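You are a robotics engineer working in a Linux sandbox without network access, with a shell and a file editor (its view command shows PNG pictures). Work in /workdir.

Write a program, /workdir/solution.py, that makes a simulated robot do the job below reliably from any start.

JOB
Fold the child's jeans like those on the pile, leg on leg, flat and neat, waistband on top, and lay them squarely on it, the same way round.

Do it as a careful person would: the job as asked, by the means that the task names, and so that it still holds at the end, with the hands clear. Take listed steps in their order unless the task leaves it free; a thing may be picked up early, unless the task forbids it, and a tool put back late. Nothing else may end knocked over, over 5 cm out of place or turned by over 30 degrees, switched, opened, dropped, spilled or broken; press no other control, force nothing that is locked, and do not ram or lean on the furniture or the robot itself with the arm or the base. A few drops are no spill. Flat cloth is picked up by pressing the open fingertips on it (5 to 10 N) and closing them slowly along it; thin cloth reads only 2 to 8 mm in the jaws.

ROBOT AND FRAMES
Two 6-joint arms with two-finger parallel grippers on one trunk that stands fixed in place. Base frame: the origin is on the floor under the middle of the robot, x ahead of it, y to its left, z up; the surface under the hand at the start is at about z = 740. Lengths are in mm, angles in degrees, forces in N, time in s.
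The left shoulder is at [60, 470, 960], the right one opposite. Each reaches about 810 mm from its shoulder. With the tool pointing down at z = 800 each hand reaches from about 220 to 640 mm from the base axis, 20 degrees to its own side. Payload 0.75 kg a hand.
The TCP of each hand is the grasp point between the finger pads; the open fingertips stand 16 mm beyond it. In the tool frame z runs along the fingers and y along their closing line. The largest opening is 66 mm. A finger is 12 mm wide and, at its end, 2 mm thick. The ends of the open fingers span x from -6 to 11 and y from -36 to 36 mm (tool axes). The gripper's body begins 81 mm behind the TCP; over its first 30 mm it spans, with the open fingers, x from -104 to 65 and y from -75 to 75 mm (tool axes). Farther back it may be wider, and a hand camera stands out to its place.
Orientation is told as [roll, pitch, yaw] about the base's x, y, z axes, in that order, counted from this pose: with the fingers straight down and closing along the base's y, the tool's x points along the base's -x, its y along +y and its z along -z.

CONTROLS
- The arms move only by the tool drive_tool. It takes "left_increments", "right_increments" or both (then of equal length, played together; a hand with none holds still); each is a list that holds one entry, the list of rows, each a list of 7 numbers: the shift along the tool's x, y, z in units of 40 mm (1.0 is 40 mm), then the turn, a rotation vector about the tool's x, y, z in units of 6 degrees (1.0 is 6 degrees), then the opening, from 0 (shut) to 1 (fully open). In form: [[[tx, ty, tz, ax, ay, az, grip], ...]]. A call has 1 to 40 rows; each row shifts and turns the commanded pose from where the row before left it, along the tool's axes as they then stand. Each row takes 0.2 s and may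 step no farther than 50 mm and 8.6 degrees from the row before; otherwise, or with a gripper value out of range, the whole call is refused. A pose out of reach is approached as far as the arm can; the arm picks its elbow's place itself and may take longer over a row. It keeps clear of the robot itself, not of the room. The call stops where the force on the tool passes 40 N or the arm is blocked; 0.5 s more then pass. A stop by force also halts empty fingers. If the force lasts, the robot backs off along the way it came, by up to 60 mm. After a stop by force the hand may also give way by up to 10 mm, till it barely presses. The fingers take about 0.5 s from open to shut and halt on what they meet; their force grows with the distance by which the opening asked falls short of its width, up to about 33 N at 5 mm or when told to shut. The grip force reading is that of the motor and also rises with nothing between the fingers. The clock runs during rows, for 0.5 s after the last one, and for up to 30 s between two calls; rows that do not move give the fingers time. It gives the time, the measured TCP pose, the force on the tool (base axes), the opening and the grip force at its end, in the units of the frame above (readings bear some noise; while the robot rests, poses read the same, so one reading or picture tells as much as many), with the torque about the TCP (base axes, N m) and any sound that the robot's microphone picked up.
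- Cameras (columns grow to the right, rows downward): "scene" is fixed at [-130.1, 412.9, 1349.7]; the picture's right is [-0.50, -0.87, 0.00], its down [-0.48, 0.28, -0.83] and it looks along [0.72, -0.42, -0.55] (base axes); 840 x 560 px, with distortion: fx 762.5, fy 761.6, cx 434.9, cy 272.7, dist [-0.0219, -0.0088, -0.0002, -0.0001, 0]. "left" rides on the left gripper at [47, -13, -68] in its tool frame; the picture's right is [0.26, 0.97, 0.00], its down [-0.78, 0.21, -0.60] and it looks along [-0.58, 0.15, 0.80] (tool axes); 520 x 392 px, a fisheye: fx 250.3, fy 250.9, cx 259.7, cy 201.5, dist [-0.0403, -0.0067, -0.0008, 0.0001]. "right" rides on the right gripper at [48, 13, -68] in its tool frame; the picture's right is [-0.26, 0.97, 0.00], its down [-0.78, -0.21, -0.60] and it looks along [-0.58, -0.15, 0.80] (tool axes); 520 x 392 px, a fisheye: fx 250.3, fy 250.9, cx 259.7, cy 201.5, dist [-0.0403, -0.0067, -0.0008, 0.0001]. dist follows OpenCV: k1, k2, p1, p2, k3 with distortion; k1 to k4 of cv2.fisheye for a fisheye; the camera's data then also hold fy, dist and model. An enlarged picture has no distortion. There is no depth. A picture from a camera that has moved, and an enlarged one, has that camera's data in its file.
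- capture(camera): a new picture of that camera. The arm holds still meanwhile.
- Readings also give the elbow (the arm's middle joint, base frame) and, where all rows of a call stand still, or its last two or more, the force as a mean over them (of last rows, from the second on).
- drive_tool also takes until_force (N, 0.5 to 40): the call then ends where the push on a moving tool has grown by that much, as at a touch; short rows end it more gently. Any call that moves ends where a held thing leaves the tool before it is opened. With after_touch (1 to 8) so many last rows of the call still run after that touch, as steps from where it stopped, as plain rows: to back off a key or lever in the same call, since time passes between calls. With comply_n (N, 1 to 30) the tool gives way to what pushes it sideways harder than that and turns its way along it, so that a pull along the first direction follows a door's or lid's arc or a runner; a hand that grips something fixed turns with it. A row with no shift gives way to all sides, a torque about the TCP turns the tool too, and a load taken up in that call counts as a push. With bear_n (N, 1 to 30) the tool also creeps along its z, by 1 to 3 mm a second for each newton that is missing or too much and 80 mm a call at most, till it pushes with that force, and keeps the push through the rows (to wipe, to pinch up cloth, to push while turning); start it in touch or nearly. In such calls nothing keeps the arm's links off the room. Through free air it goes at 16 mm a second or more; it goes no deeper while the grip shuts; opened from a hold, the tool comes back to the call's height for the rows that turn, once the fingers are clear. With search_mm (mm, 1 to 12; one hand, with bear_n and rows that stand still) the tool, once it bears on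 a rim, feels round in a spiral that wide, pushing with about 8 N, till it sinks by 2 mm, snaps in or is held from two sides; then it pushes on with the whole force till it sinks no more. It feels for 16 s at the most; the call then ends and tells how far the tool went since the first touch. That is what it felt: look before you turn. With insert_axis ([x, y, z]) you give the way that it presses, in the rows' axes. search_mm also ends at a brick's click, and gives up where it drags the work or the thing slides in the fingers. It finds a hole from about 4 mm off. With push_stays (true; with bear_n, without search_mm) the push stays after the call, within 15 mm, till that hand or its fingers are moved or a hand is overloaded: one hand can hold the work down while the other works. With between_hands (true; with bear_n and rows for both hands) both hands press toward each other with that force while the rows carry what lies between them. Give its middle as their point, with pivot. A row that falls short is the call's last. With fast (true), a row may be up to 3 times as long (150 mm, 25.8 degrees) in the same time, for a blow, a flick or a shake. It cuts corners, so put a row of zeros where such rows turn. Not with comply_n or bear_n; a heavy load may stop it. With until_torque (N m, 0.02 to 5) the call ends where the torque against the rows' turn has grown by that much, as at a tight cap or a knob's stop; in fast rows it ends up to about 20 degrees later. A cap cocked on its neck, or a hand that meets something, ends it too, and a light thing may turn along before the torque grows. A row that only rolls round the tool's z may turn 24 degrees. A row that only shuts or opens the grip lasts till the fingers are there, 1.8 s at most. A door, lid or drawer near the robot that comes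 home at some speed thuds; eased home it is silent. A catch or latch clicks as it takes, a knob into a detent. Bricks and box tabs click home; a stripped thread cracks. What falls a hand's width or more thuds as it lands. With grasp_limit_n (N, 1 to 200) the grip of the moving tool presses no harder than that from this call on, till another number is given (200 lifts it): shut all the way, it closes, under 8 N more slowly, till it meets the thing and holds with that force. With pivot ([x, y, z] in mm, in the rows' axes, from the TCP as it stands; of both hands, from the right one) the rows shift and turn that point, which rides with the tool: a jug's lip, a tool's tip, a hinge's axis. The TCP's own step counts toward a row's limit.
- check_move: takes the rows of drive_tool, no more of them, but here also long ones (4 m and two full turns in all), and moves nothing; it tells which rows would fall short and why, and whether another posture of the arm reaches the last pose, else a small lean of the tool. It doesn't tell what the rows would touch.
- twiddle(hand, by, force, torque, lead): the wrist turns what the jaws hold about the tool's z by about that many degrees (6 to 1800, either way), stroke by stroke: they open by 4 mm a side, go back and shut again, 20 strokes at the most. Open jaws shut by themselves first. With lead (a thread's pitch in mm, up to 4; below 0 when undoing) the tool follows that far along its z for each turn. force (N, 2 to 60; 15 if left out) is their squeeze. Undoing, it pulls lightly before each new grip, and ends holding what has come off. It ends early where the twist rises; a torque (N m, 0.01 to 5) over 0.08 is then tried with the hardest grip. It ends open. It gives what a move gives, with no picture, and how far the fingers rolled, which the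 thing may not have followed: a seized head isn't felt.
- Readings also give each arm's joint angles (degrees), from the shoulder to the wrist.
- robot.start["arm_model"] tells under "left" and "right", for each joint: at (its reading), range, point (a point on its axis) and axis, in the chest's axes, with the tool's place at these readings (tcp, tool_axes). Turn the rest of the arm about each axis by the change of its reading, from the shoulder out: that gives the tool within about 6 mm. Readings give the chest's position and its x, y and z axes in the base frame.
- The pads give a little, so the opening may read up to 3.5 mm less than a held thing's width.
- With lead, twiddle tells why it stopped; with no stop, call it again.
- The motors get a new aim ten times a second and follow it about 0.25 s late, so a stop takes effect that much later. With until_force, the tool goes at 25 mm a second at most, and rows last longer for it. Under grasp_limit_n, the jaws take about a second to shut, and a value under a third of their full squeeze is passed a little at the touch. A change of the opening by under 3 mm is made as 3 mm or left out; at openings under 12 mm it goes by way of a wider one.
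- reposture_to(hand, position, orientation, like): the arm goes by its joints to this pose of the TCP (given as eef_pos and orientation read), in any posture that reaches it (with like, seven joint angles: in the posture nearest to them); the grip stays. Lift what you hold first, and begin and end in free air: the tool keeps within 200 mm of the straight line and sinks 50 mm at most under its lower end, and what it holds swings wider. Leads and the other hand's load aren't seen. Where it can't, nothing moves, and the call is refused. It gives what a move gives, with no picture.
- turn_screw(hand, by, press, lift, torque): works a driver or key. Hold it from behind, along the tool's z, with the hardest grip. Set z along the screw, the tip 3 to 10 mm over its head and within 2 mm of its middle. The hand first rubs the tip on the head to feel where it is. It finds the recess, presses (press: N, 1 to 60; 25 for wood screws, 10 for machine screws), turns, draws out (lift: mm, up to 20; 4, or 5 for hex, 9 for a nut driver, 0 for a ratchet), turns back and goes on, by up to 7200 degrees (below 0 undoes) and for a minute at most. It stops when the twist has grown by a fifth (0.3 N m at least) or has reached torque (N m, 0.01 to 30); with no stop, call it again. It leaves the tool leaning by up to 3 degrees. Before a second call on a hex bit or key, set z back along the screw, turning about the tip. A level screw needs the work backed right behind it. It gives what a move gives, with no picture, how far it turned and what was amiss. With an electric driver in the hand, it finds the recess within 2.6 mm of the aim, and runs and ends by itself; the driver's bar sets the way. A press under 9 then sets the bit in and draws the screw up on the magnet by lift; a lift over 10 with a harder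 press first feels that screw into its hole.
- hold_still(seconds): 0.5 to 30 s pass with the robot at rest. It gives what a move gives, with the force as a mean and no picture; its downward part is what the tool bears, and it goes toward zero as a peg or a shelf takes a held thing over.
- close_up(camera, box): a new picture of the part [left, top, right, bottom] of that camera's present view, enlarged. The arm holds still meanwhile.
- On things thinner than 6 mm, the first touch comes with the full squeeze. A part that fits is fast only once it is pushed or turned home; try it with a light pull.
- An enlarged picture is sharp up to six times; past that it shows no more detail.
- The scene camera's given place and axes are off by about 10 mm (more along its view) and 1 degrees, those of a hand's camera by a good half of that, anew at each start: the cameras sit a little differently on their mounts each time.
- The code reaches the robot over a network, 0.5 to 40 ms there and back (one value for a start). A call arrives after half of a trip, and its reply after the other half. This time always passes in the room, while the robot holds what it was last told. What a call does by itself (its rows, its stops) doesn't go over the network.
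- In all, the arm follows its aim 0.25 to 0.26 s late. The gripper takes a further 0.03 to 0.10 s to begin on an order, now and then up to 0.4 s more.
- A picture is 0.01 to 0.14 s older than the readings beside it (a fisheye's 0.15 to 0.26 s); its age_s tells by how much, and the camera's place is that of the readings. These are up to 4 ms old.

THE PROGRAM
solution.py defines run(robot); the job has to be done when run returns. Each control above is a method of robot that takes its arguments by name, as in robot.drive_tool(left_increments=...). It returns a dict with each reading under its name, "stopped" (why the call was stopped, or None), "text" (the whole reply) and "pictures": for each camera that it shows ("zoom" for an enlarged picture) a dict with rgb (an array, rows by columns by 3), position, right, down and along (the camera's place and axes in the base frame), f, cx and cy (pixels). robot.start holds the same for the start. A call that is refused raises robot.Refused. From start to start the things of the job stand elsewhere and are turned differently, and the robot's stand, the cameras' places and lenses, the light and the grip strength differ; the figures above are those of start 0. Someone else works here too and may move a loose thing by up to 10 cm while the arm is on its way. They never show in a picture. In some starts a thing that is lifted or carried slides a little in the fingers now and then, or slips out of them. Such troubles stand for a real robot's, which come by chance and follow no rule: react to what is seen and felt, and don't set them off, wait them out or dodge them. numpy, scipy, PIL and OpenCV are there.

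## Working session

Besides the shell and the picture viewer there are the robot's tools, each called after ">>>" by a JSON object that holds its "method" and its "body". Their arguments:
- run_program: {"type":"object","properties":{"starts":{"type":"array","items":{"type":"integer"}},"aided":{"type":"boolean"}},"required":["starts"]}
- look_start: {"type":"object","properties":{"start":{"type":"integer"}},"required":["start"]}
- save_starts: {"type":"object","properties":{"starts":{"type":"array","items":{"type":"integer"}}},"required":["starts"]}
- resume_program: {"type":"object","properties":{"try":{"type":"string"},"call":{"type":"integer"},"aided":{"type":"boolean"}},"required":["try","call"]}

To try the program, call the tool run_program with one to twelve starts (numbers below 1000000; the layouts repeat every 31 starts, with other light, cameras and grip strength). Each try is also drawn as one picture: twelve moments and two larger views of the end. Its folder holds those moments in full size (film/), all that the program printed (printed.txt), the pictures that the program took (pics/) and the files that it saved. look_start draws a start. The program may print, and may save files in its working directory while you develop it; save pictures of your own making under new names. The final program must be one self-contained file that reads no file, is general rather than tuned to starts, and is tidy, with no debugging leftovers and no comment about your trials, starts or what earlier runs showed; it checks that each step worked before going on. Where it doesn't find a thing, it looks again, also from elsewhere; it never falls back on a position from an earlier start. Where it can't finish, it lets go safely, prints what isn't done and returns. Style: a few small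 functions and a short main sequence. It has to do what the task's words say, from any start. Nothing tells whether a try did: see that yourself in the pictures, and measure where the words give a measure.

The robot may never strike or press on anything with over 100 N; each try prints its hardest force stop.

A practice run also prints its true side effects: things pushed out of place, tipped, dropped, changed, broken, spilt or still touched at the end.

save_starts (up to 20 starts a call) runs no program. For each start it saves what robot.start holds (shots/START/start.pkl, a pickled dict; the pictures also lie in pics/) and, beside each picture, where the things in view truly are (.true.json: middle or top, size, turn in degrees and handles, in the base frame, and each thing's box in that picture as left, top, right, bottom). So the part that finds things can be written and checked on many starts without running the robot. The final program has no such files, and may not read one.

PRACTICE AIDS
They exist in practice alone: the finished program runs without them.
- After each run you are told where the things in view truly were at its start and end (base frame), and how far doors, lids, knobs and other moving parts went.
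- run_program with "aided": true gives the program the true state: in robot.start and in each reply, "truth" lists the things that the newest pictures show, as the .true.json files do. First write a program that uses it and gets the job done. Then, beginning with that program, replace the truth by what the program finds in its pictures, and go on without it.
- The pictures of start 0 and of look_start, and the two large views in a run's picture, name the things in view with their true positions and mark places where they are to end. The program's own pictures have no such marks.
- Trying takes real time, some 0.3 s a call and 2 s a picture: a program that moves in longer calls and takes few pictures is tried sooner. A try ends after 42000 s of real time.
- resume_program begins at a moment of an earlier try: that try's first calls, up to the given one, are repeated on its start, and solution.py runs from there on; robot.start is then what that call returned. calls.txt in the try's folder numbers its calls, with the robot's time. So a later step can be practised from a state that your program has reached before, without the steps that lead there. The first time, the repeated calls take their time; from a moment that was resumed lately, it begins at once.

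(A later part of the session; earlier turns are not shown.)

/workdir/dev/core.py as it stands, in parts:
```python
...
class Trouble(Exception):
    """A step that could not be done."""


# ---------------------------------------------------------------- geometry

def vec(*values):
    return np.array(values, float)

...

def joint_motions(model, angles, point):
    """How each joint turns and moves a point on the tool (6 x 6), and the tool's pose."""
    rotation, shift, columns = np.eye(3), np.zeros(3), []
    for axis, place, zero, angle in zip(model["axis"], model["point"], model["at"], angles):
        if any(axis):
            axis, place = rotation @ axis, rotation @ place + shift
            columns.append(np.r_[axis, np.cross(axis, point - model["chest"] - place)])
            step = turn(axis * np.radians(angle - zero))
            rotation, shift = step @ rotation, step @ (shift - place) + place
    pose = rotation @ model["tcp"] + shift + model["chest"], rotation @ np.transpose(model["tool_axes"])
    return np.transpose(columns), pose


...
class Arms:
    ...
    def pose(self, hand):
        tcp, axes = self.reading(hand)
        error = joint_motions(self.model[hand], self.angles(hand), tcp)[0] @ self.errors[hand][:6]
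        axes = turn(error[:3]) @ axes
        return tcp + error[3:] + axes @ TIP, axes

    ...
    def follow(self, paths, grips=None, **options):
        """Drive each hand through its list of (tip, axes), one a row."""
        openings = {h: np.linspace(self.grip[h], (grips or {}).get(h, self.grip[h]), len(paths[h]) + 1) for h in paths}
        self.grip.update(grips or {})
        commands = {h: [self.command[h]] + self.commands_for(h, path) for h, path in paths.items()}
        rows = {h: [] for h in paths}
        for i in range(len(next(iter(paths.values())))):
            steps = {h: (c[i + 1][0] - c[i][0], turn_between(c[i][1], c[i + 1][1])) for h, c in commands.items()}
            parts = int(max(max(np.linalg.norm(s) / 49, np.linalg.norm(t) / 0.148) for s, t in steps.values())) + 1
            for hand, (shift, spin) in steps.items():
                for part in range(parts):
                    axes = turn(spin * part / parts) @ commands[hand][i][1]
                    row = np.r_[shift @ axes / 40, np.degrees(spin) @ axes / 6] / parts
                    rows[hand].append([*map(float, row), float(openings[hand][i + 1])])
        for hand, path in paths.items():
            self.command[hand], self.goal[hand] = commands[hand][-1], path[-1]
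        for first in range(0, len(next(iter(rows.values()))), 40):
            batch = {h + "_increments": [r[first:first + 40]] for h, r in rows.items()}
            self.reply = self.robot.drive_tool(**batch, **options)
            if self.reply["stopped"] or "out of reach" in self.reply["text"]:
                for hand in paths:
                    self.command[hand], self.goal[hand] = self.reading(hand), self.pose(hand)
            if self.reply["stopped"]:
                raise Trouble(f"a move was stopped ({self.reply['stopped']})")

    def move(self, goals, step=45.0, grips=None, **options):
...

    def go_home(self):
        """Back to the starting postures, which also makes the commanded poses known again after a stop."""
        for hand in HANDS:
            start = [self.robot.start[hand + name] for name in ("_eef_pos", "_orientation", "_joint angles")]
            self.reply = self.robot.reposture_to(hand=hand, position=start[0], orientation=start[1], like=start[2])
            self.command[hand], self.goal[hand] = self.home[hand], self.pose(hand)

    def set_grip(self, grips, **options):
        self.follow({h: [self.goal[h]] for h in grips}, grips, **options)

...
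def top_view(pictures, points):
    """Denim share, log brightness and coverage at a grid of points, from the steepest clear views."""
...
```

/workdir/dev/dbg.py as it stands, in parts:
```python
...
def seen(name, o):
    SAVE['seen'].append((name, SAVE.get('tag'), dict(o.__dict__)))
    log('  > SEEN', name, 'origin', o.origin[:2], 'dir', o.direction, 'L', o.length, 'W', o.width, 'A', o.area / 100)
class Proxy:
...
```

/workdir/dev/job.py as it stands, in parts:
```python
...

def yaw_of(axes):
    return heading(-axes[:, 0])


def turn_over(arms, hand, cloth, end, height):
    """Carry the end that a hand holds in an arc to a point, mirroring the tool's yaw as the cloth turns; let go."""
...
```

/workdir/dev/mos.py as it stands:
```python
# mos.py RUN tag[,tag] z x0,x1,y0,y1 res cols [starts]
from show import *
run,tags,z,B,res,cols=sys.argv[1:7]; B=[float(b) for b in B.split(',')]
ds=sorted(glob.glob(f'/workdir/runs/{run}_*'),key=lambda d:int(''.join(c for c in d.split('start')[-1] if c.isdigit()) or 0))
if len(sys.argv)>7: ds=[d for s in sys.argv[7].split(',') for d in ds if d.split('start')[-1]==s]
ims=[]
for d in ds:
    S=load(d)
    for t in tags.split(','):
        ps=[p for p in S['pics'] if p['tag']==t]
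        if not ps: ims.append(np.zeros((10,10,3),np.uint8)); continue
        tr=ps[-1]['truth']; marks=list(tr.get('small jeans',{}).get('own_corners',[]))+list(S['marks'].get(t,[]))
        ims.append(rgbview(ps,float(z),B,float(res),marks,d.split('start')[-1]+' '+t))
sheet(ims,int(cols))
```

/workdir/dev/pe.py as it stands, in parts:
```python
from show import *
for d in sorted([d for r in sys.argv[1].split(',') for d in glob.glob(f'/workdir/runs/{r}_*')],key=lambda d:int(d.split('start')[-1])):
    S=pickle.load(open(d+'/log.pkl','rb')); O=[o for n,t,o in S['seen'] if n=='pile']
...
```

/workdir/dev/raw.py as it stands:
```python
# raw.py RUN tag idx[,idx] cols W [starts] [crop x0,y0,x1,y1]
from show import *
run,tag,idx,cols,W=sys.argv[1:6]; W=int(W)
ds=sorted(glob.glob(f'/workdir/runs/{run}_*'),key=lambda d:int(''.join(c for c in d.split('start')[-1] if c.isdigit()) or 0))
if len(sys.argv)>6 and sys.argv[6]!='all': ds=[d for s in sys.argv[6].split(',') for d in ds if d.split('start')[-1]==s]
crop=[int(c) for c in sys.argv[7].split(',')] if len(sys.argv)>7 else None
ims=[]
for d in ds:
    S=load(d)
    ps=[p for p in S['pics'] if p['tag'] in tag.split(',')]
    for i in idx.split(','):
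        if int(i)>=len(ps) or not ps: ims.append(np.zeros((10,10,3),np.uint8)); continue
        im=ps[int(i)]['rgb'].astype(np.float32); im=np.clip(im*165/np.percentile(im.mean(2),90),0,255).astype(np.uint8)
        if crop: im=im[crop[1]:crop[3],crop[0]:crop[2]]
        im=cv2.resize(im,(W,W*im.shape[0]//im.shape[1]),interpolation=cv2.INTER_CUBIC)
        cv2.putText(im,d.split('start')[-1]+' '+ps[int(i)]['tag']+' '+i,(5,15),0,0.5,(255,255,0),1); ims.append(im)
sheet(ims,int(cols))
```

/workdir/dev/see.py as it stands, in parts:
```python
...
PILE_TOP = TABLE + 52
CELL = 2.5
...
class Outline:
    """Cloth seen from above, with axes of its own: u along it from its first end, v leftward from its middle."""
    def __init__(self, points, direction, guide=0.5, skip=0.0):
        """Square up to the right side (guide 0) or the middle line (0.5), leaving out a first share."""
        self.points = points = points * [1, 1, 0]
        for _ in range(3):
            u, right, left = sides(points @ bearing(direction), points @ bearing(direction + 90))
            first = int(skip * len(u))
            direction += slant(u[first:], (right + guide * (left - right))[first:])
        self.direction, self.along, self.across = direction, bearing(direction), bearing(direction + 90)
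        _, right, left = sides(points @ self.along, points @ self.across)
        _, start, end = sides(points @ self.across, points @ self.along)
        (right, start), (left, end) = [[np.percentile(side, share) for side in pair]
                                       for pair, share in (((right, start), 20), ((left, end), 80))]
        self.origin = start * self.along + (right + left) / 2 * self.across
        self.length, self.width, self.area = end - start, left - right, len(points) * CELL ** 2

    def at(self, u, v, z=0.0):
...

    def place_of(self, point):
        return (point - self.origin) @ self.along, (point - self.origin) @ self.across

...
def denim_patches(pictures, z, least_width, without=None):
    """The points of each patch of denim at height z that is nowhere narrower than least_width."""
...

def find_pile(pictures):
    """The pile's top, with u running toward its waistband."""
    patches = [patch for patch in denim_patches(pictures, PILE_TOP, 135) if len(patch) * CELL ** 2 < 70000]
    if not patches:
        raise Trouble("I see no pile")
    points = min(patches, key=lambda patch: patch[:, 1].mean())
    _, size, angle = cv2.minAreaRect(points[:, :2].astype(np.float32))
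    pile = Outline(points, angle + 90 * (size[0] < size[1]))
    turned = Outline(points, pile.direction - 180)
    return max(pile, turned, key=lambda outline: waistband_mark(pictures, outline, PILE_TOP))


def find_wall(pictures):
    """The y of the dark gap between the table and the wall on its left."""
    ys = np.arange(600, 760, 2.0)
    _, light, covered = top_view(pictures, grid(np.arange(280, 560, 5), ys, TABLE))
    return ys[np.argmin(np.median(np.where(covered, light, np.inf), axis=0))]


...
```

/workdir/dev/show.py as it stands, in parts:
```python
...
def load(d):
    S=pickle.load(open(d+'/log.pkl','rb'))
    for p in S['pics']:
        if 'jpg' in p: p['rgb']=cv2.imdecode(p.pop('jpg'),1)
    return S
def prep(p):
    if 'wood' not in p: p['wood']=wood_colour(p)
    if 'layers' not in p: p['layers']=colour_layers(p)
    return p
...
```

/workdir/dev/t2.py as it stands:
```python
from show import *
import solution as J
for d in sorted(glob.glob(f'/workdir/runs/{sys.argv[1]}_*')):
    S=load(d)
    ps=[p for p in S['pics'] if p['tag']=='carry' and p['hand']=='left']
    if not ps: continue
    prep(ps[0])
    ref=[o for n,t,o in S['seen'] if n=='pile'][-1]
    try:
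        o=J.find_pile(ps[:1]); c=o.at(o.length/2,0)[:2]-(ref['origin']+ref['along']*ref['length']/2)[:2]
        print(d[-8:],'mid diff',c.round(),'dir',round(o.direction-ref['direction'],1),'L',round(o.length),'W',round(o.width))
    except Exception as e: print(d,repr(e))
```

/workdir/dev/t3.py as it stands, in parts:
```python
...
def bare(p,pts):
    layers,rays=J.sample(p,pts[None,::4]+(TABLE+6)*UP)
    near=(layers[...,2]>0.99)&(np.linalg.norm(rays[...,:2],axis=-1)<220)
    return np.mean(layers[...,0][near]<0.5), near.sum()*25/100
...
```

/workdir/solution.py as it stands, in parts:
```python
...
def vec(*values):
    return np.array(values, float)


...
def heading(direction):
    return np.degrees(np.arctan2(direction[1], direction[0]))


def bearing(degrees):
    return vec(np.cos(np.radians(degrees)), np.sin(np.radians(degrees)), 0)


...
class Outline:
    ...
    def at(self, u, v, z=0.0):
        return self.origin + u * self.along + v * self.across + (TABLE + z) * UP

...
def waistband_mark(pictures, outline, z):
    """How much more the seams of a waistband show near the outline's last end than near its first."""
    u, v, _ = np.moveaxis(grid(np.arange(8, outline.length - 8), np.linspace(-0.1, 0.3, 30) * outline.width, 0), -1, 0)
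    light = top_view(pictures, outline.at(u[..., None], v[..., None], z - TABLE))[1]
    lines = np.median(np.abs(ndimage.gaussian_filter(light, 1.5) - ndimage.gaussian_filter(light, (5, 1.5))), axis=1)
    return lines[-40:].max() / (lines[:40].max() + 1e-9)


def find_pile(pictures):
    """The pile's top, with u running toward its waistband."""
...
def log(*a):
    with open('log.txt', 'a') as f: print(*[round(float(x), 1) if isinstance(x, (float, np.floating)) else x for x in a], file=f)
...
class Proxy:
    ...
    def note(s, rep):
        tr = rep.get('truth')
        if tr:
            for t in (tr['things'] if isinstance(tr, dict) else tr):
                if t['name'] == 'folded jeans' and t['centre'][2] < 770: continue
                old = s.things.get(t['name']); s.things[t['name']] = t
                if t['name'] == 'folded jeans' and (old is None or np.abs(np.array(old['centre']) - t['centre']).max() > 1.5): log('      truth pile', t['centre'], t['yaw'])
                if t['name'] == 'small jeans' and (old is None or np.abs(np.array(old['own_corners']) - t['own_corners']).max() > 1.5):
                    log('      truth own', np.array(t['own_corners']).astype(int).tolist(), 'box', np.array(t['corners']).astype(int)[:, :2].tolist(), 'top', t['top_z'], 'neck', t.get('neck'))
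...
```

View /workdir/view/a.png

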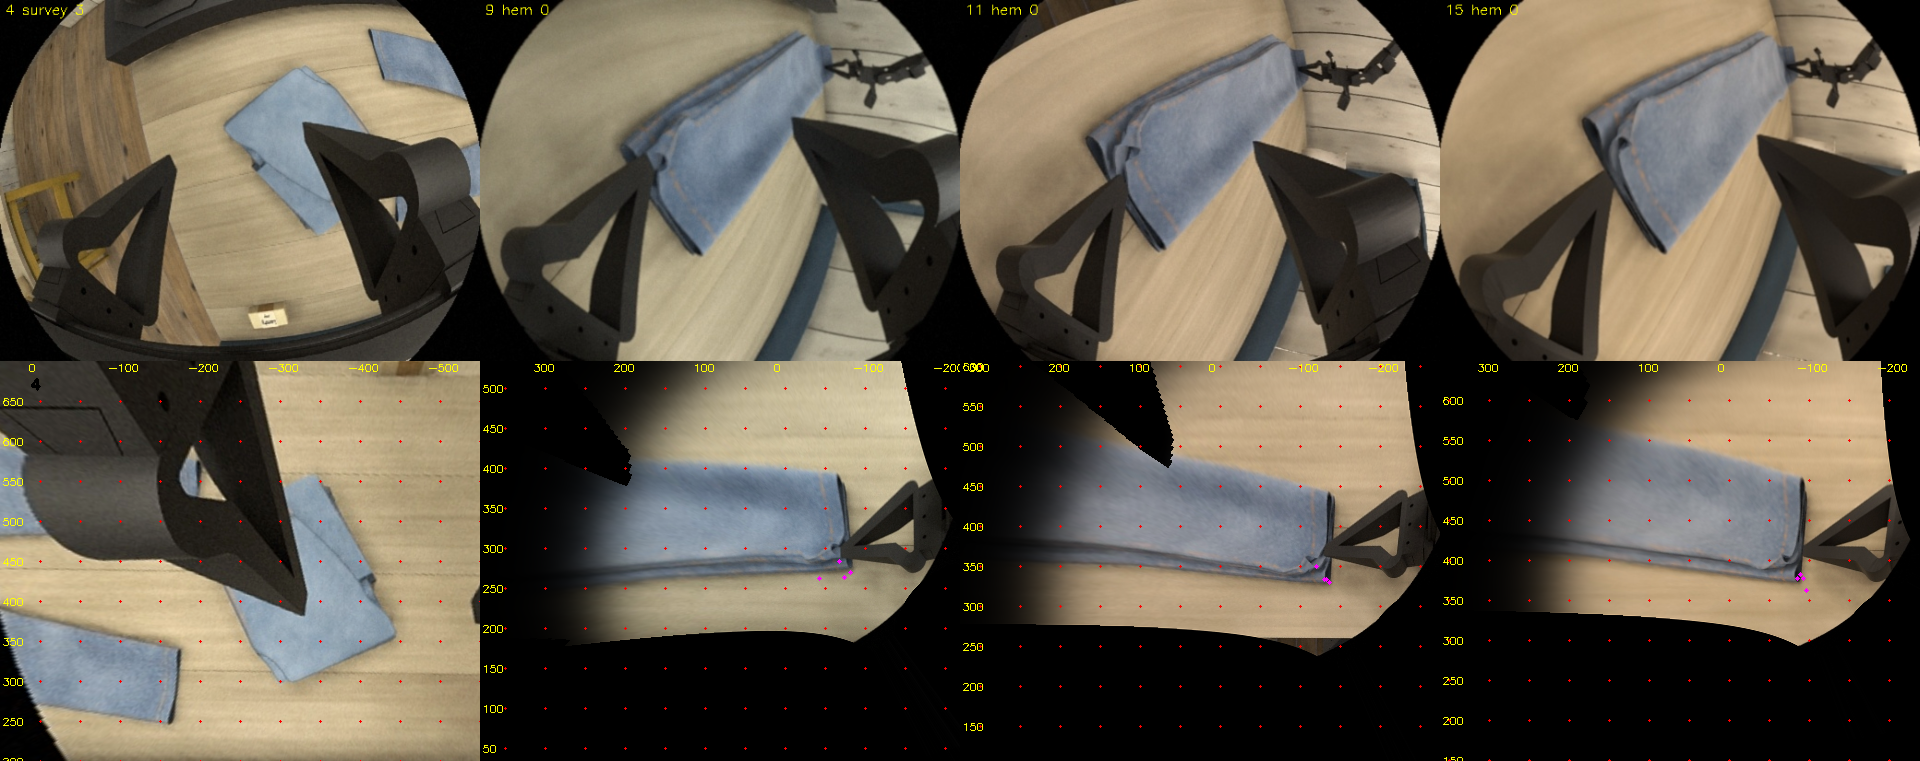

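```bash
cd /workdir/dev; cat > t4.py <<'E'
from show import *
import solution as J
for d in sorted([d for r in sys.argv[1].split(',') for d in glob.glob(f'/workdir/runs/{r}_*')],key=lambda d:int(d.split('start')[-1])):
    S=load(d); ps=[prep(p) for p in S['pics'] if p['tag']=='survey'][:14]
    P=ps[-1]['truth']['folded jeans']; a=P['yaw']+90; out=[]
    for sel in (ps,[p for p in ps if p['hand']=='right'],ps[3:4]):
        try:
            o=J.find_pile(sel); e=o.at(o.length/2,0)-vec(*P['centre'][:2],0); out.append('u %3.0f v %3.0f dir %4.0f L %.0f W %.0f'%(e@bearing(a),e@bearing(a+90),o.direction-a,o.length,o.width))
        except Exception as e: out.append(repr(e))
    print(d.split('start')[-1].rjust(4),' | '.join(out))
E
python3 t4.py 020,021; python3 t2.py 021 2>&1 | tail -8; cat > t5.py <<'E'
from show import *
for d in sorted([d for r in sys.argv[1].split(',') for d in glob.glob(f'/workdir/runs/{r}_*')],key=lambda d:int(d.split('start')[-1])):
    S=pickle.load(open(d+'/log.pkl','rb')); out=[]
    for p in S['pics']:
        if p['tag'] in('carry','lay') and p['hand']=='left' or p is S['pics'][-1] and p['tag']=='side':
            T=p['truth']; P=T['folded jeans']; a=P['yaw']+90; c=vec(*P['centre'][:2],0); B=(np.array(T['small jeans']['corners'])*[1,1,0]-c)
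            out.append('%s u %.0f..%.0f v %.0f..%.0f'%(p['tag'],(B@bearing(a)).min(),(B@bearing(a)).max(),(B@bearing(a+90)).min(),(B@bearing(a+90)).max()))
    if out: print(d.split('start')[-1].rjust(4),' | '.join(out),[l.split()[-1] for l in open(d+'/log.txt') if 'release lean' in l or 'right scooped' in l and 0])
E
python3 t5.py 020,021; python3 raw.py 021 carry,lay 0,3 6 320 13,15,1,21,27,14
```

```text
   0 u  -1 v   6 dir    1 L 228 W 172 | u  -1 v   6 dir    1 L 228 W 172 | u  -0 v   4 dir    0 L 228 W 168
   1 u -11 v   1 dir  180 L 239 W 173 | u -11 v   1 dir  180 L 237 W 173 | u  -8 v  -0 dir  180 L 232 W 171
   3 u  -2 v   0 dir   -0 L 226 W 176 | u  -2 v   0 dir   -0 L 226 W 176 | u  -2 v  -8 dir   -5 L 192 W 159
   4 u -12 v  -3 dir    1 L 230 W 178 | u -12 v  -3 dir    1 L 230 W 177 | Trouble('I see no pile')
   7 u  -5 v   4 dir    2 L 225 W 173 | u  -5 v   4 dir    2 L 225 W 173 | u  -4 v   2 dir   -1 L 225 W 170
   8 u  -7 v -10 dir   -2 L 231 W 186 | u  -7 v -10 dir   -2 L 231 W 186 | u -41 v -17 dir  -90 L 174 W 166
   9 u   3 v   1 dir   -2 L 231 W 179 | u   3 v   1 dir   -2 L 231 W 179 | u  34 v -17 dir   18 L 176 W 157
  11 u -10 v   3 dir    2 L 229 W 178 | u -10 v   3 dir    2 L 229 W 178 | u  -9 v  -2 dir    2 L 228 W 167
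  12 u  -5 v   7 dir   -0 L 228 W 173 | u  -5 v   7 dir   -0 L 228 W 173 | u  -5 v   7 dir   -1 L 228 W 171
  13 u -14 v   4 dir -179 L 235 W 177 | u -14 v   4 dir -179 L 235 W 177 | u -11 v   1 dir    1 L 230 W 170
  14 u  -7 v   3 dir   -0 L 232 W 173 | u  -8 v   3 dir    1 L 233 W 174 | u  -8 v   1 dir    1 L 232 W 171
  15 u  -2 v   6 dir  181 L 237 W 176 | u  -2 v   6 dir  181 L 237 W 176 | u  -2 v   4 dir  181 L 237 W 171
  20 u  -6 v   3 dir    1 L 231 W 177 | u  -6 v   3 dir    1 L 231 W 177 | u  -7 v  -2 dir    3 L 231 W 169
  21 u  -3 v   2 dir    1 L 226 W 175 | u  -3 v   2 dir    1 L 226 W 175 | u  -2 v  -4 dir   -9 L 234 W 169
  26 u   2 v   7 dir    1 L 227 W 189 | u   2 v   7 dir    1 L 227 W 189 | u  -7 v  -5 dir  -20 L 221 W 180
  27 u  -1 v   6 dir    1 L 225 W 171 | u  -1 v   6 dir    1 L 225 W 171 | u  -1 v   6 dir    1 L 225 W 170
/workdir/runs/021_start1 Trouble('I see no pile')
_start11 mid diff [-2.  5.] dir 0.2 L 213 W 175
_start13 mid diff [7. 2.] dir -181.1 L 216 W 178
_start14 mid diff [ 31. -42.] dir 109.0 L 216 W 194
_start15 mid diff [11.  1.] dir 180.1 L 211 W 178
_start21 mid diff [ -1. -10.] dir -0.1 L 230 W 185
_start27 mid diff [-5. -9.] dir 0.2 L 233 W 186
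   0 carry u -147..-69 v -84..83 | lay u -151..-85 v -84..83 | lay u -110..119 v -82..80 | side u -109..133 v -82..84 ['43.0']
   1 carry u -145..-76 v -93..86 | lay u -157..-77 v -92..87 | lay u -112..111 v -79..83 | side u -107..132 v -77..93 ['1.8']
   8 carry u -153..-70 v -92..79 | lay u -154..-73 v -93..76 | lay u -122..117 v -93..79 | side u -123..122 v -93..82 ['45.0']
  11 carry u -156..-67 v -93..95 | lay u -150..-69 v -92..94 | lay u -127..113 v -92..90 | side u -127..121 v -92..100 ['31.3']
  12 carry u -149..-75 v -85..86 | lay u -150..-65 v -88..86 | lay u -123..111 v -84..87 | side u -122..129 v -84..94 ['27.4']
  13 carry u -148..-80 v -96..87 | lay u -159..-82 v -97..86 | lay u -110..103 v -91..93 | side u -106..133 v -90..90 ['-1.9']
  14 carry u -147..-71 v -95..85 | lay u -154..-70 v -96..85 | lay u -127..119 v -95..83 | side u -126..125 v -95..94 ['31.4']
  15 carry u -150..-79 v -92..93 | lay u -159..-82 v -92..91 | lay u -114..105 v -87..90 | side u -114..128 v -87..104 ['5.7']
  20 carry u -157..-77 v -93..88 | lay u -163..-81 v -91..84 | lay u -131..107 v -93..84 | side u -132..117 v -93..94 ['28.0']
  21 carry u -144..-70 v -89..87 | lay u -151..-65 v -92..85 | lay u -119..118 v -90..75 | side u -119..123 v -90..81 ['45.0']
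  27 carry u -145..-71 v -85..92 | lay u -153..-72 v -85..90 | lay u -131..113 v -83..88 | side u -132..118 v -84..93 ['45.0']
```

View /workdir/view/a.png

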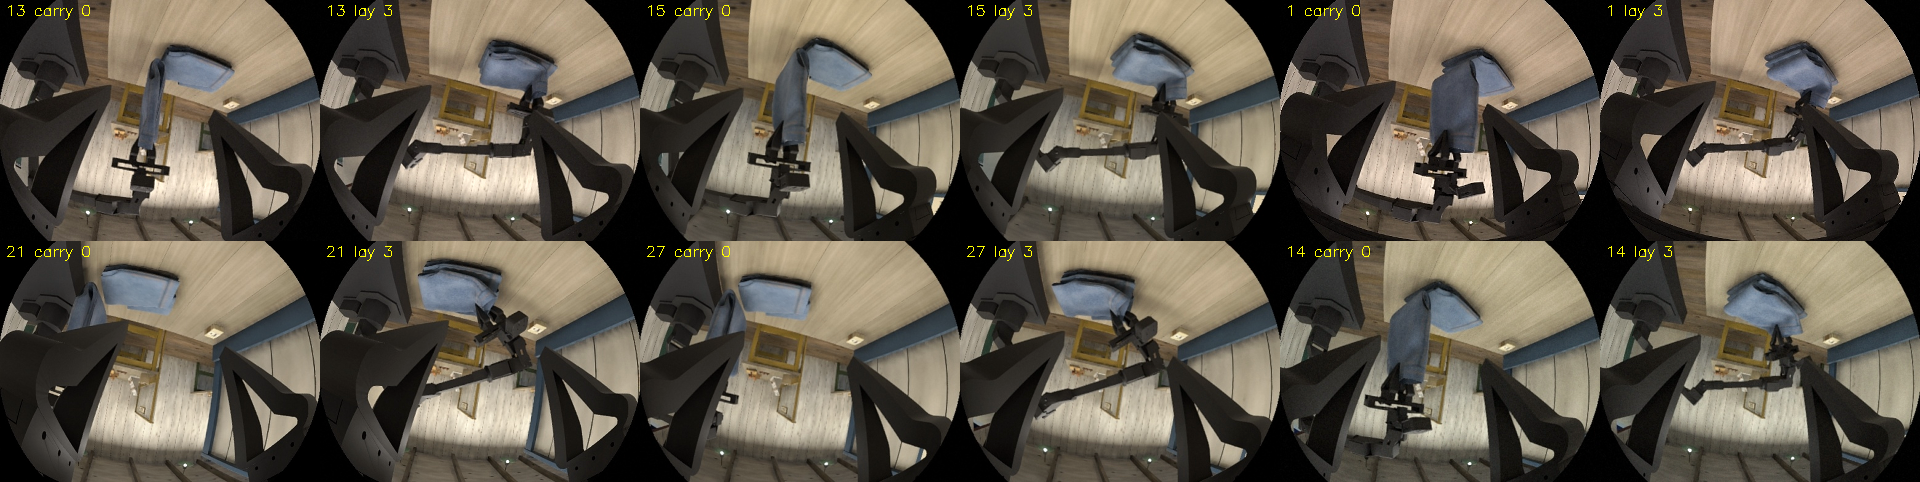

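```bash
cd /workdir/dev; cat > t6.py <<'E'
from show import *
import solution as J
for d in sorted([d for r in sys.argv[1].split(',') for d in glob.glob(f'/workdir/runs/{r}_*')],key=lambda d:int(d.split('start')[-1])):
    S=load(d); ps=[prep(p) for p in S['pics'] if p['tag']=='pile']; out=[]
    for i in range(0,len(ps),2):
        o=J.find_pile(ps[i:i+2]); out.append('%.0f: %.2f'%(o.direction,J.waistband_mark(ps[i:i+2],o,792)))
    print(d.split('start')[-1].rjust(4),out,end='; ')
E
python3 t6.py 020,021; echo; cd ..; for s in 26 3 9; do echo "-- $s"; grep -n -A3 -B1 "truth pile" runs/021_start$s/log.txt | grep -v "truth own" | tail -n +4 | cut -c1-130 | head -12; done
```

```text
   0 ['0: 12.54', '1: 14.44'];    1 ['-25: 1.59', '-25: 2.13'];    3 ['4: 14.63'];    4 [];    7 ['28: 12.12'];    8 ['11: 9.04', '11: 9.53'];    9 ['-23: 9.70'];   11 ['-1: 13.93', '-1: 10.35'];   12 ['22: 13.48', '22: 12.40'];   13 ['6: 3.56', '7: 4.16'];   14 ['-27: 12.21', '-27: 7.77'];   15 ['-9: 4.45', '-9: 4.18'];   20 ['13: 13.58', '12: 12.73'];   21 ['7: 12.50', '7: 11.35'];   26 ['18: 12.39'];   27 ['11: 13.73', '11: 11.97']; 
-- 26
6-#3 t=2.5 r goal=[400, -385, 1030] off=[-1, -1, -2] ang=1 F=[-7, -1, -4] w=66.1
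--
46:      truth pile [375.0, -345.0, 779.0] -73.0
47-#36 t=41.7 l goal=[254, 310, 765] off=[8, 0, 6] ang=1 F=[0, -2, 3] w=2.4
48-#36 t=41.7 r goal=[205, -234, 760] off=[1, 3, 5] ang=1 F=[-3, -1, 1] w=2.8
-- 3
6-#3 t=3.0 r goal=[400, -385, 1030] off=[-3, 1, 0] ang=1 F=[-6, -1, -4] w=65.9
--
55:      truth pile [396.0, -330.0, 779.0] -84.0
56-#42 t=44.3 l goal=[280, 375, 760] off=[4, -2, 4] ang=1 F=[0, 1, 3] w=65.9
57-#42 t=44.3 r goal=[312, -174, 761] off=[-4, 2, -4] ang=1 F=[0, 1, -3] w=65.7
58-#43 t=45.7 l goal=[280, 375, 850] off=[-3, 2, -6] ang=1 F=[0, 0, -4] w=65.9
-- 9
6-#3 t=2.5 r goal=[400, -385, 1030] off=[-3, -1, 0] ang=1 F=[-6, 0, -3] w=66.0
```

```bash
cd /workdir/dev; python3 - <<'E'
import pickle,glob
for s in (14,21,1):
    S=pickle.load(open(f'/workdir/runs/021_start{s}/log.pkl','rb')); T=S['pics'][-1]['truth']
    if s==14: print(T['small jeans']); print(T['folded jeans'])
    print(s,T['small jeans'].get('size'),T['small jeans'].get('yaw'),T['folded jeans']['yaw'],[(n,t,round(o['length']),round(o['width'])) for n,t,o in S['seen']])
E
python3 mos.py 021 pile,end 800 250,780,-560,-190 1.15 4 14,11,21,27,13,1
```

```text
{'name': 'small jeans', 'centre': [501.0, -414.0, 806.0], 'corners': [[632.0, -371.0, 811.0], [414.0, -291.0, 804.0], [351.0, -436.0, 804.0], [572.0, -529.0, 804.0]], 'top_z': 844.0, 'own_corners': [[444.0, -467.0, 823.0], [438.0, -457.0, 807.0], [599.0, -466.0, 822.0], [576.0, -476.0, 836.0]], 'lies_open': 0.24, 'neck': [629.0, -375.0, 818.0]}
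{'name': 'folded jeans', 'centre': [496.0, -405.0, 779.0], 'size': [186.0, 241.0, 26.0], 'yaw': -118.0, 'tilt': 0, 'foot_top_z': [766.0, 792.0]}
14 None None -118.0 [('pile', 'pile', 228, 171), ('jeans', 'pile', 642, 366), ('jeans', 'strip', 648, 165), ('doubled', 'doubled', 475, 180), ('jeans', 'packet', 244, 168), ('pile', 'pile', 228, 171), ('end', 'end', 240, 169)]
21 None None -83.0 [('pile', 'pile', 226, 171), ('jeans', 'pile', 640, 365), ('jeans', 'strip', 648, 174), ('doubled', 'doubled', 469, 184), ('jeans', 'packet', 241, 171), ('pile', 'pile', 226, 172), ('end', 'end', 241, 167)]
1 None None -115.0 [('pile', 'pile', 232, 173), ('jeans', 'pile', 646, 368), ('jeans', 'strip', 652, 173), ('doubled', 'doubled', 468, 184), ('jeans', 'packet', 245, 168), ('pile', 'pile', 231, 174), ('end', 'end', 260, 179)]
```

View /workdir/view/a.png

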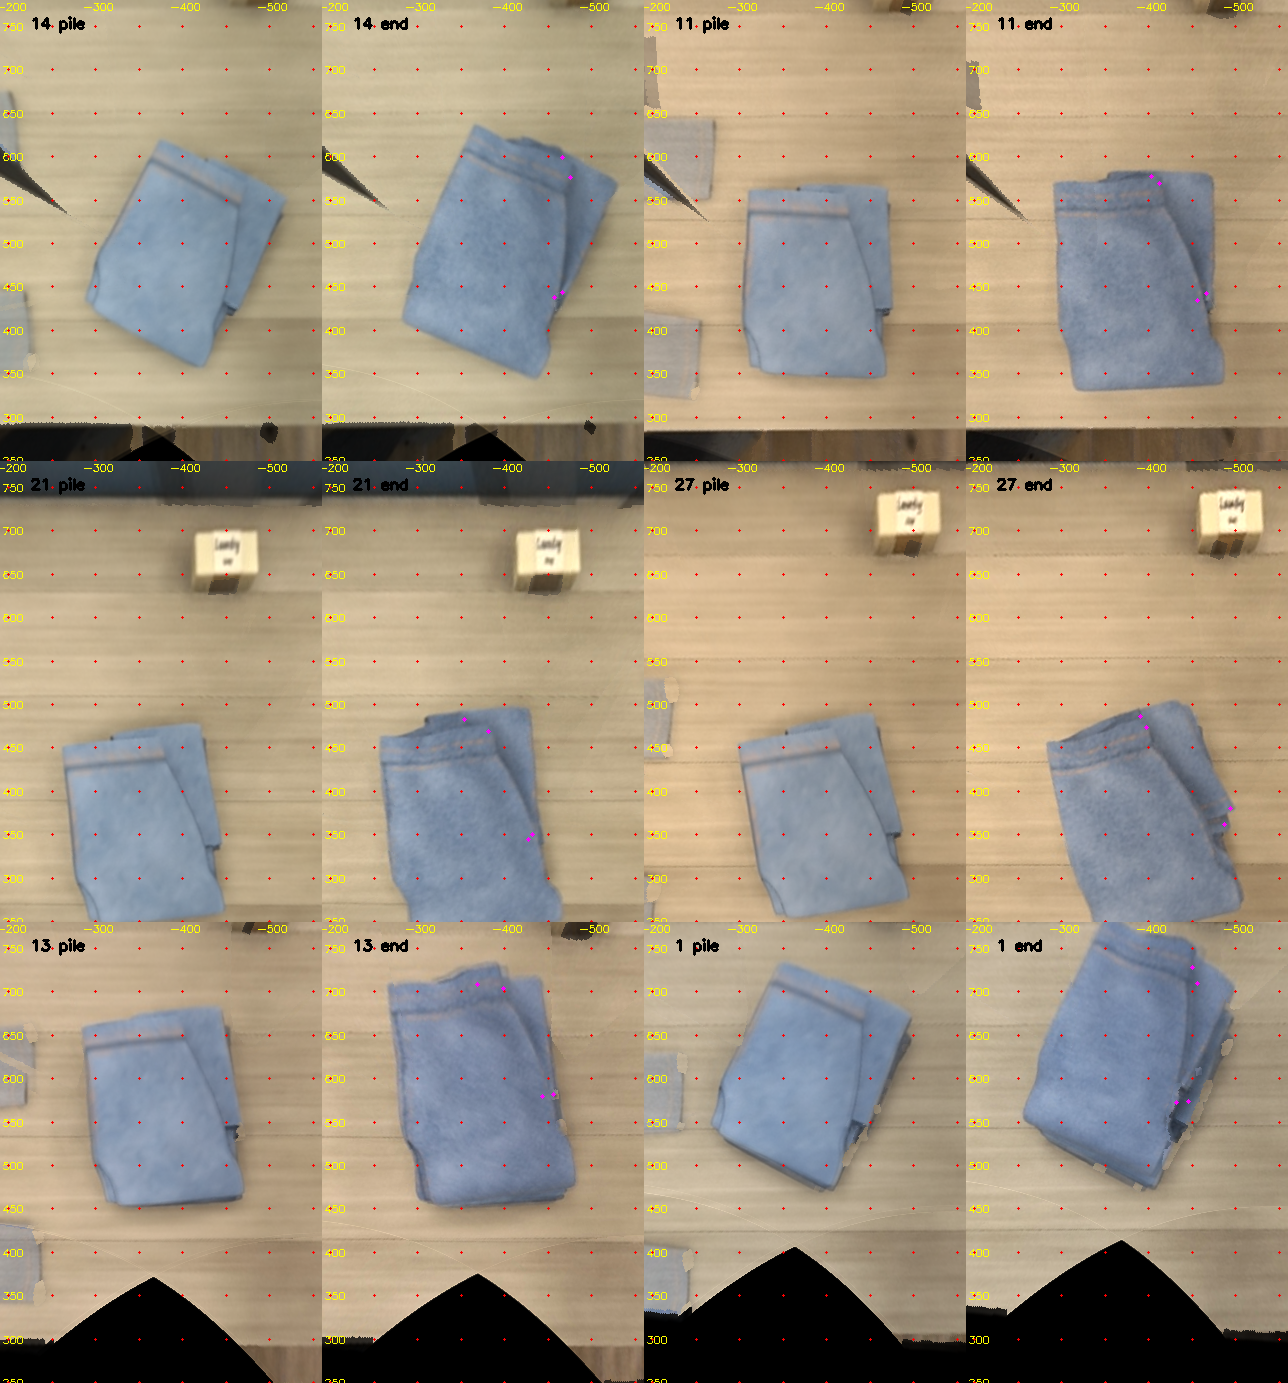

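```bash
cd /workdir/dev; cat > t7.py <<'E'
from show import *
import solution as J
for r in sys.argv[1].split(','):
  for d in sorted(glob.glob(f'/workdir/runs/{r}_*'),key=lambda d:int(d.split('start')[-1])):
    S=pickle.load(open(d+'/log.pkl','rb')); O=[o for n,t,o in S['seen'] if t=='strip']
    if not O: continue
    K=np.array([p for p in S['pics'] if p['tag']=='survey'][-1]['truth']['small jeans']['own_corners'])*[1,1,0]; c=(K[2]+K[3])/2; az=heading((K[0]+K[1])/2-c); f=lambda q:np.round([(q*np.r_[1,1,0]-c)@bearing(az),(q*np.r_[1,1,0]-c)@bearing(az+90)])
    T=[p for p in S['pics'] if p['tag']=='strip'][-1]['truth']['small jeans']; o=O[0]; u,v=f(o['points']); prof=[(int(v[abs(u-x)<6].min()),int(v[abs(u-x)<6].max())) for x in (30,100,160,240,480)]
    print(r,d.split('start')[-1].rjust(3),'W %.0f dir %.1f'%(o['width'],o['direction']-az),'own',[f(np.array(q)).astype(int).tolist() for q in T['own_corners']],'neck',f(np.array(T['neck'])),prof)
E
python3 t7.py 020,021
```

```text
020   0 W 167 dir -1.6 own [[643, -190], [627, -182], [7, -126], [1, -122]] neck [ 1. -5.] [(-128, -6), (-157, -7), (-169, -6), (-181, -31), (-181, -66)]
020   8 W 162 dir -3.1 own [[642, -192], [628, -181], [7, -127], [-1, -121]] neck [ 0. -5.] [(-122, 2), (-146, 0), (-161, -2), (-178, -23), (-181, -62)]
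020  12 W 172 dir -0.9 own [[642, -186], [626, -179], [4, -127], [-1, -123]] neck [-1. -5.] [(-131, -7), (-157, -8), (-169, -10), (-184, -31), (-187, -67)]
020  20 W 172 dir -0.8 own [[642, -192], [623, -180], [5, -127], [2, -123]] neck [ 4. -4.] [(-135, -11), (-161, -12), (-174, -15), (-189, -35), (-190, -77)]
021   1 W 173 dir -0.9 own [[643, -190], [622, -172], [7, -120], [0, -123]] neck [ 0. -1.] [(-131, -1), (-156, -1), (-169, 1), (-179, -23), (-179, -61)]
021   3 W 170 dir -1.6 own [[644, -190], [630, -184], [7, -117], [1, -121]] neck [ 2. -0.] [(-129, -5), (-158, -4), (-171, -6), (-184, -29), (-184, -67)]
021   7 W 174 dir -1.6 own [[642, -189], [627, -175], [7, -117], [0, -121]] neck [0. 1.] [(-128, -1), (-157, -1), (-170, -4), (-184, -27), (-185, -68)]
021   9 W 172 dir -1.5 own [[642, -190], [633, -174], [12, -120], [1, -121]] neck [ 6. -1.] [(-121, 4), (-151, 4), (-161, 2), (-176, -21), (-178, -63)]
021  11 W 173 dir -2.0 own [[641, -194], [624, -176], [14, -114], [-1, -116]] neck [2. 4.] [(-127, 0), (-158, -2), (-171, -6), (-183, -28), (-188, -69)]
021  13 W 180 dir -1.4 own [[644, -190], [623, -175], [10, -104], [0, -123]] neck [2. 1.] [(-132, 4), (-161, 4), (-173, 0), (-185, -20), (-184, -64)]
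021  14 W 165 dir -2.6 own [[641, -198], [629, -186], [6, -118], [0, -120]] neck [2. 1.] [(-131, -8), (-161, -8), (-170, -9), (-186, -35), (-190, -72)]
021  15 W 173 dir -1.2 own [[642, -193], [632, -175], [16, -121], [-1, -119]] neck [ 1. -2.] [(-135, -2), (-159, -1), (-175, -3), (-182, -23), (-182, -58)]
021  21 W 174 dir -1.5 own [[642, -190], [626, -174], [2, -113], [0, -123]] neck [-1. -0.] [(-129, -1), (-158, 0), (-169, -4), (-183, -25), (-183, -68)]
021  26 W 180 dir 0.1 own [[643, -184], [627, -173], [6, -112], [0, -124]] neck [-0. -2.] [(-132, 3), (-160, 3), (-170, -2), (-179, -22), (-166, -61)]
021  27 W 172 dir -0.3 own [[642, -189], [628, -182], [6, -129], [-1, -122]] neck [ 0. -6.] [(-136, -11), (-162, -13), (-173, -15), (-188, -33), (-187, -66)]
```

```bash
cd /workdir/dev; cp job.py job_021.py; cp see.py see_021.py; cp core.py core_021.py; python3 - <<'E'
s=open('see.py').read()
def rep(a,b):
    global s
    assert s.count(a)==1,(a,s.count(a)); s=s.replace(a,b)
a=s.index('def find_pile(pictures):'); b=s.index('def find_wall')
s=s[:a]+'''def find_pile(pictures):
    """The pile's top, with u running away from the robot."""
    patches = [patch for patch in denim_patches(pictures, PILE_TOP, 135) if len(patch) * CELL ** 2 < 70000]
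    check(patches, "I see no pile")
    points = min(patches, key=lambda patch: patch[:, 1].mean())
    _, size, angle = cv2.minAreaRect(points[:, :2].astype(np.float32))
    return Outline(points, (angle + 90 * (size[0] < size[1]) + 90) % 180 - 90)


'''+s[b:]
rep('''        if not patches:
            raise Trouble("I don't see the jeans")
''','''        check(patches, "I don't see the jeans")
''')
rep('''        self.length, self.width, self.area = end - start, left - right, len(points) * CELL ** 2
''','''        self.length, self.width = end - start, left - right
''')
rep('''    def place_of(self, point):''','''    def middle(self):
        return self.at(self.length / 2, 0)

    def place_of(self, point):''')
s+='''

def size_gap(a, b):
    return max(abs(a.length - b.length), abs(a.width - b.width))


def overhang(pictures, pile):
    """How far the cloth on the pile stands over its edges, and the share of the pile that stays bare."""
    low, high = (top_view(pictures, grid_at(z))[0] > 0.5 for z in (PILE_TOP, PILE_TOP + 45))
    return low, high
'''
s=s[:s.index('\n\ndef overhang')]
open('see.py','w').write(s)
s=open('core.py').read()
rep('''    """A step that could not be done."""
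''','''    """A step that could not be done."""


def check(condition, complaint):
    if not condition:
        raise Trouble(complaint)
''')
a=s.index('    def go_home(self):'); b=s.index('    def set_grip')
s=s[:a]+'''    def go_home(self, hand):
        """Back to the starting posture, which also makes the commanded pose known again after a stop."""
        position, orientation, angles = (self.robot.start[hand + n] for n in ("_eef_pos", "_orientation", "_joint angles"))
        self.reply = self.robot.reposture_to(hand=hand, position=position, orientation=orientation, like=angles)
        self.command[hand], self.goal[hand] = self.home[hand], self.pose(hand)

'''+s[b:]
rep('''            if self.reply["stopped"]:
                raise Trouble(f"a move was stopped ({self.reply['stopped']})")
''','''            check(not self.reply["stopped"], f"a move was stopped ({self.reply['stopped']})")
''')
rep('''def joint_motions(''','''def yaw_of(axes):
    return heading(-axes[:, 0])


def joint_motions(''')
open('core.py','w').write(s)
s=open('dbg.py').read()
rep(", 'A', o.area / 100","")
open('dbg.py','w').write(s)
E
cat > t8.py <<'E'
from show import *
import solution as J
for d in sorted([d for r in sys.argv[1].split(',') for d in glob.glob(f'/workdir/runs/{r}_*')],key=lambda d:int(d.split('start')[-1])):
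    S=load(d); ps=[prep(p) for p in S['pics'] if p['tag']=='end']
    if not ps: continue
    o=J.Outline.__new__(J.Outline); o.__dict__.update([o for n,t,o in S['seen'] if n=='pile'][-1]); out=[]
    T=S['pics'][-1]['truth']; B=np.array(T['small jeans']['corners'])*[1,1,0]; u,v=o.place_of(B); print(d.split('start')[-1].rjust(3),'true',np.round([-u.min(),u.max()-o.length,-v.min()-o.width/2,v.max()-o.width/2]),end=' ')
    for z in (792,805,815,830,840):
        pts=min(J.denim_patches(ps,z,100),key=lambda p:p[:,1].mean()); u,v=o.place_of(pts)
        print(z,np.round([-np.percentile(u,0.5),np.percentile(u,99.5)-o.length,-np.percentile(v,0.5)-o.width/2,np.percentile(v,99.5)-o.width/2]).astype(int),end=' ')
    print()
E
python3 t8.py 020,021
```

```text
  0 true [-3. 19. -2. -6.] 792 [ 4 25  0  4] 805 [-1 20 -3  1] 815 [-6 16 -7 -1] 830 [-13  10 -12  -6] 840 [-15   5 -15  -8] 
  1 true [-12.  21.  -7.   3.] 792 [-3 48 -6 22] 805 [-3 36 -5 14] 815 [-3 28 -5  8] 830 [-3 15 -5  0] 840 [-3  6 -5 -4] 
  8 true [-3. 21. -3.  9.] 792 [11 19 10  0] 805 [ 5 14  6 -3] 815 [ 1  9  2 -5] 830 [-5  3 -3 -9] 840 [ -9  -1  -6 -12] 
 11 true [ 7. 14.  7. 11.] 792 [14 14  9 13] 805 [9 9 4 9] 815 [ 6  5 -1  6] 830 [-1 -1 -6  3] 840 [-4 -6 -8  0] 
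 12 true [ 4. 19. -1.  4.] 792 [10 20  2  9] 805 [ 5 14 -2  6] 815 [ 1  9 -5  3] 830 [ -5   3 -10   0] 840 [ -9  -2 -13  -3] 
 13 true [-16.  29.   5.   2.] 792 [-2 49  5 13] 805 [-3 39  2  8] 815 [-4 30 -1  5] 830 [-6 18 -5  1] 840 [-7 10 -7 -1] 
 14 true [ 5. 15.  9.  5.] 792 [10 18  8 11] 805 [ 7 11  5  7] 815 [2 7 1 3] 830 [-2 -1 -3 -1] 840 [-6 -7 -6 -4] 
 15 true [-4. 13.  4. 11.] 792 [-3 53 -1 23] 805 [-4 42 -3 17] 815 [-6 34 -4 12] 830 [-7 21 -7  6] 840 [-8 13 -8  2] 
 20 true [15.  6.  9.  4.] 792 [19 19 13  7] 805 [14 14  8  3] 815 [9 9 5 0] 830 [ 3  2 -1 -4] 840 [-1 -3 -4 -7] 
 21 true [ 1. 13.  4. -6.] 792 [12 19  5  5] 805 [ 6 13  1  2] 815 [ 2  9 -2 -1] 830 [-5  3 -6 -5] 840 [ -9  -1 -10  -8] 
 27 true [16.  6. -2.  4.] 792 [19 12  8 12] 805 [13  7  4  8] 815 [8 3 1 5] 830 [ 1 -3 -4  0] 840 [-4 -7 -7 -3] 
```

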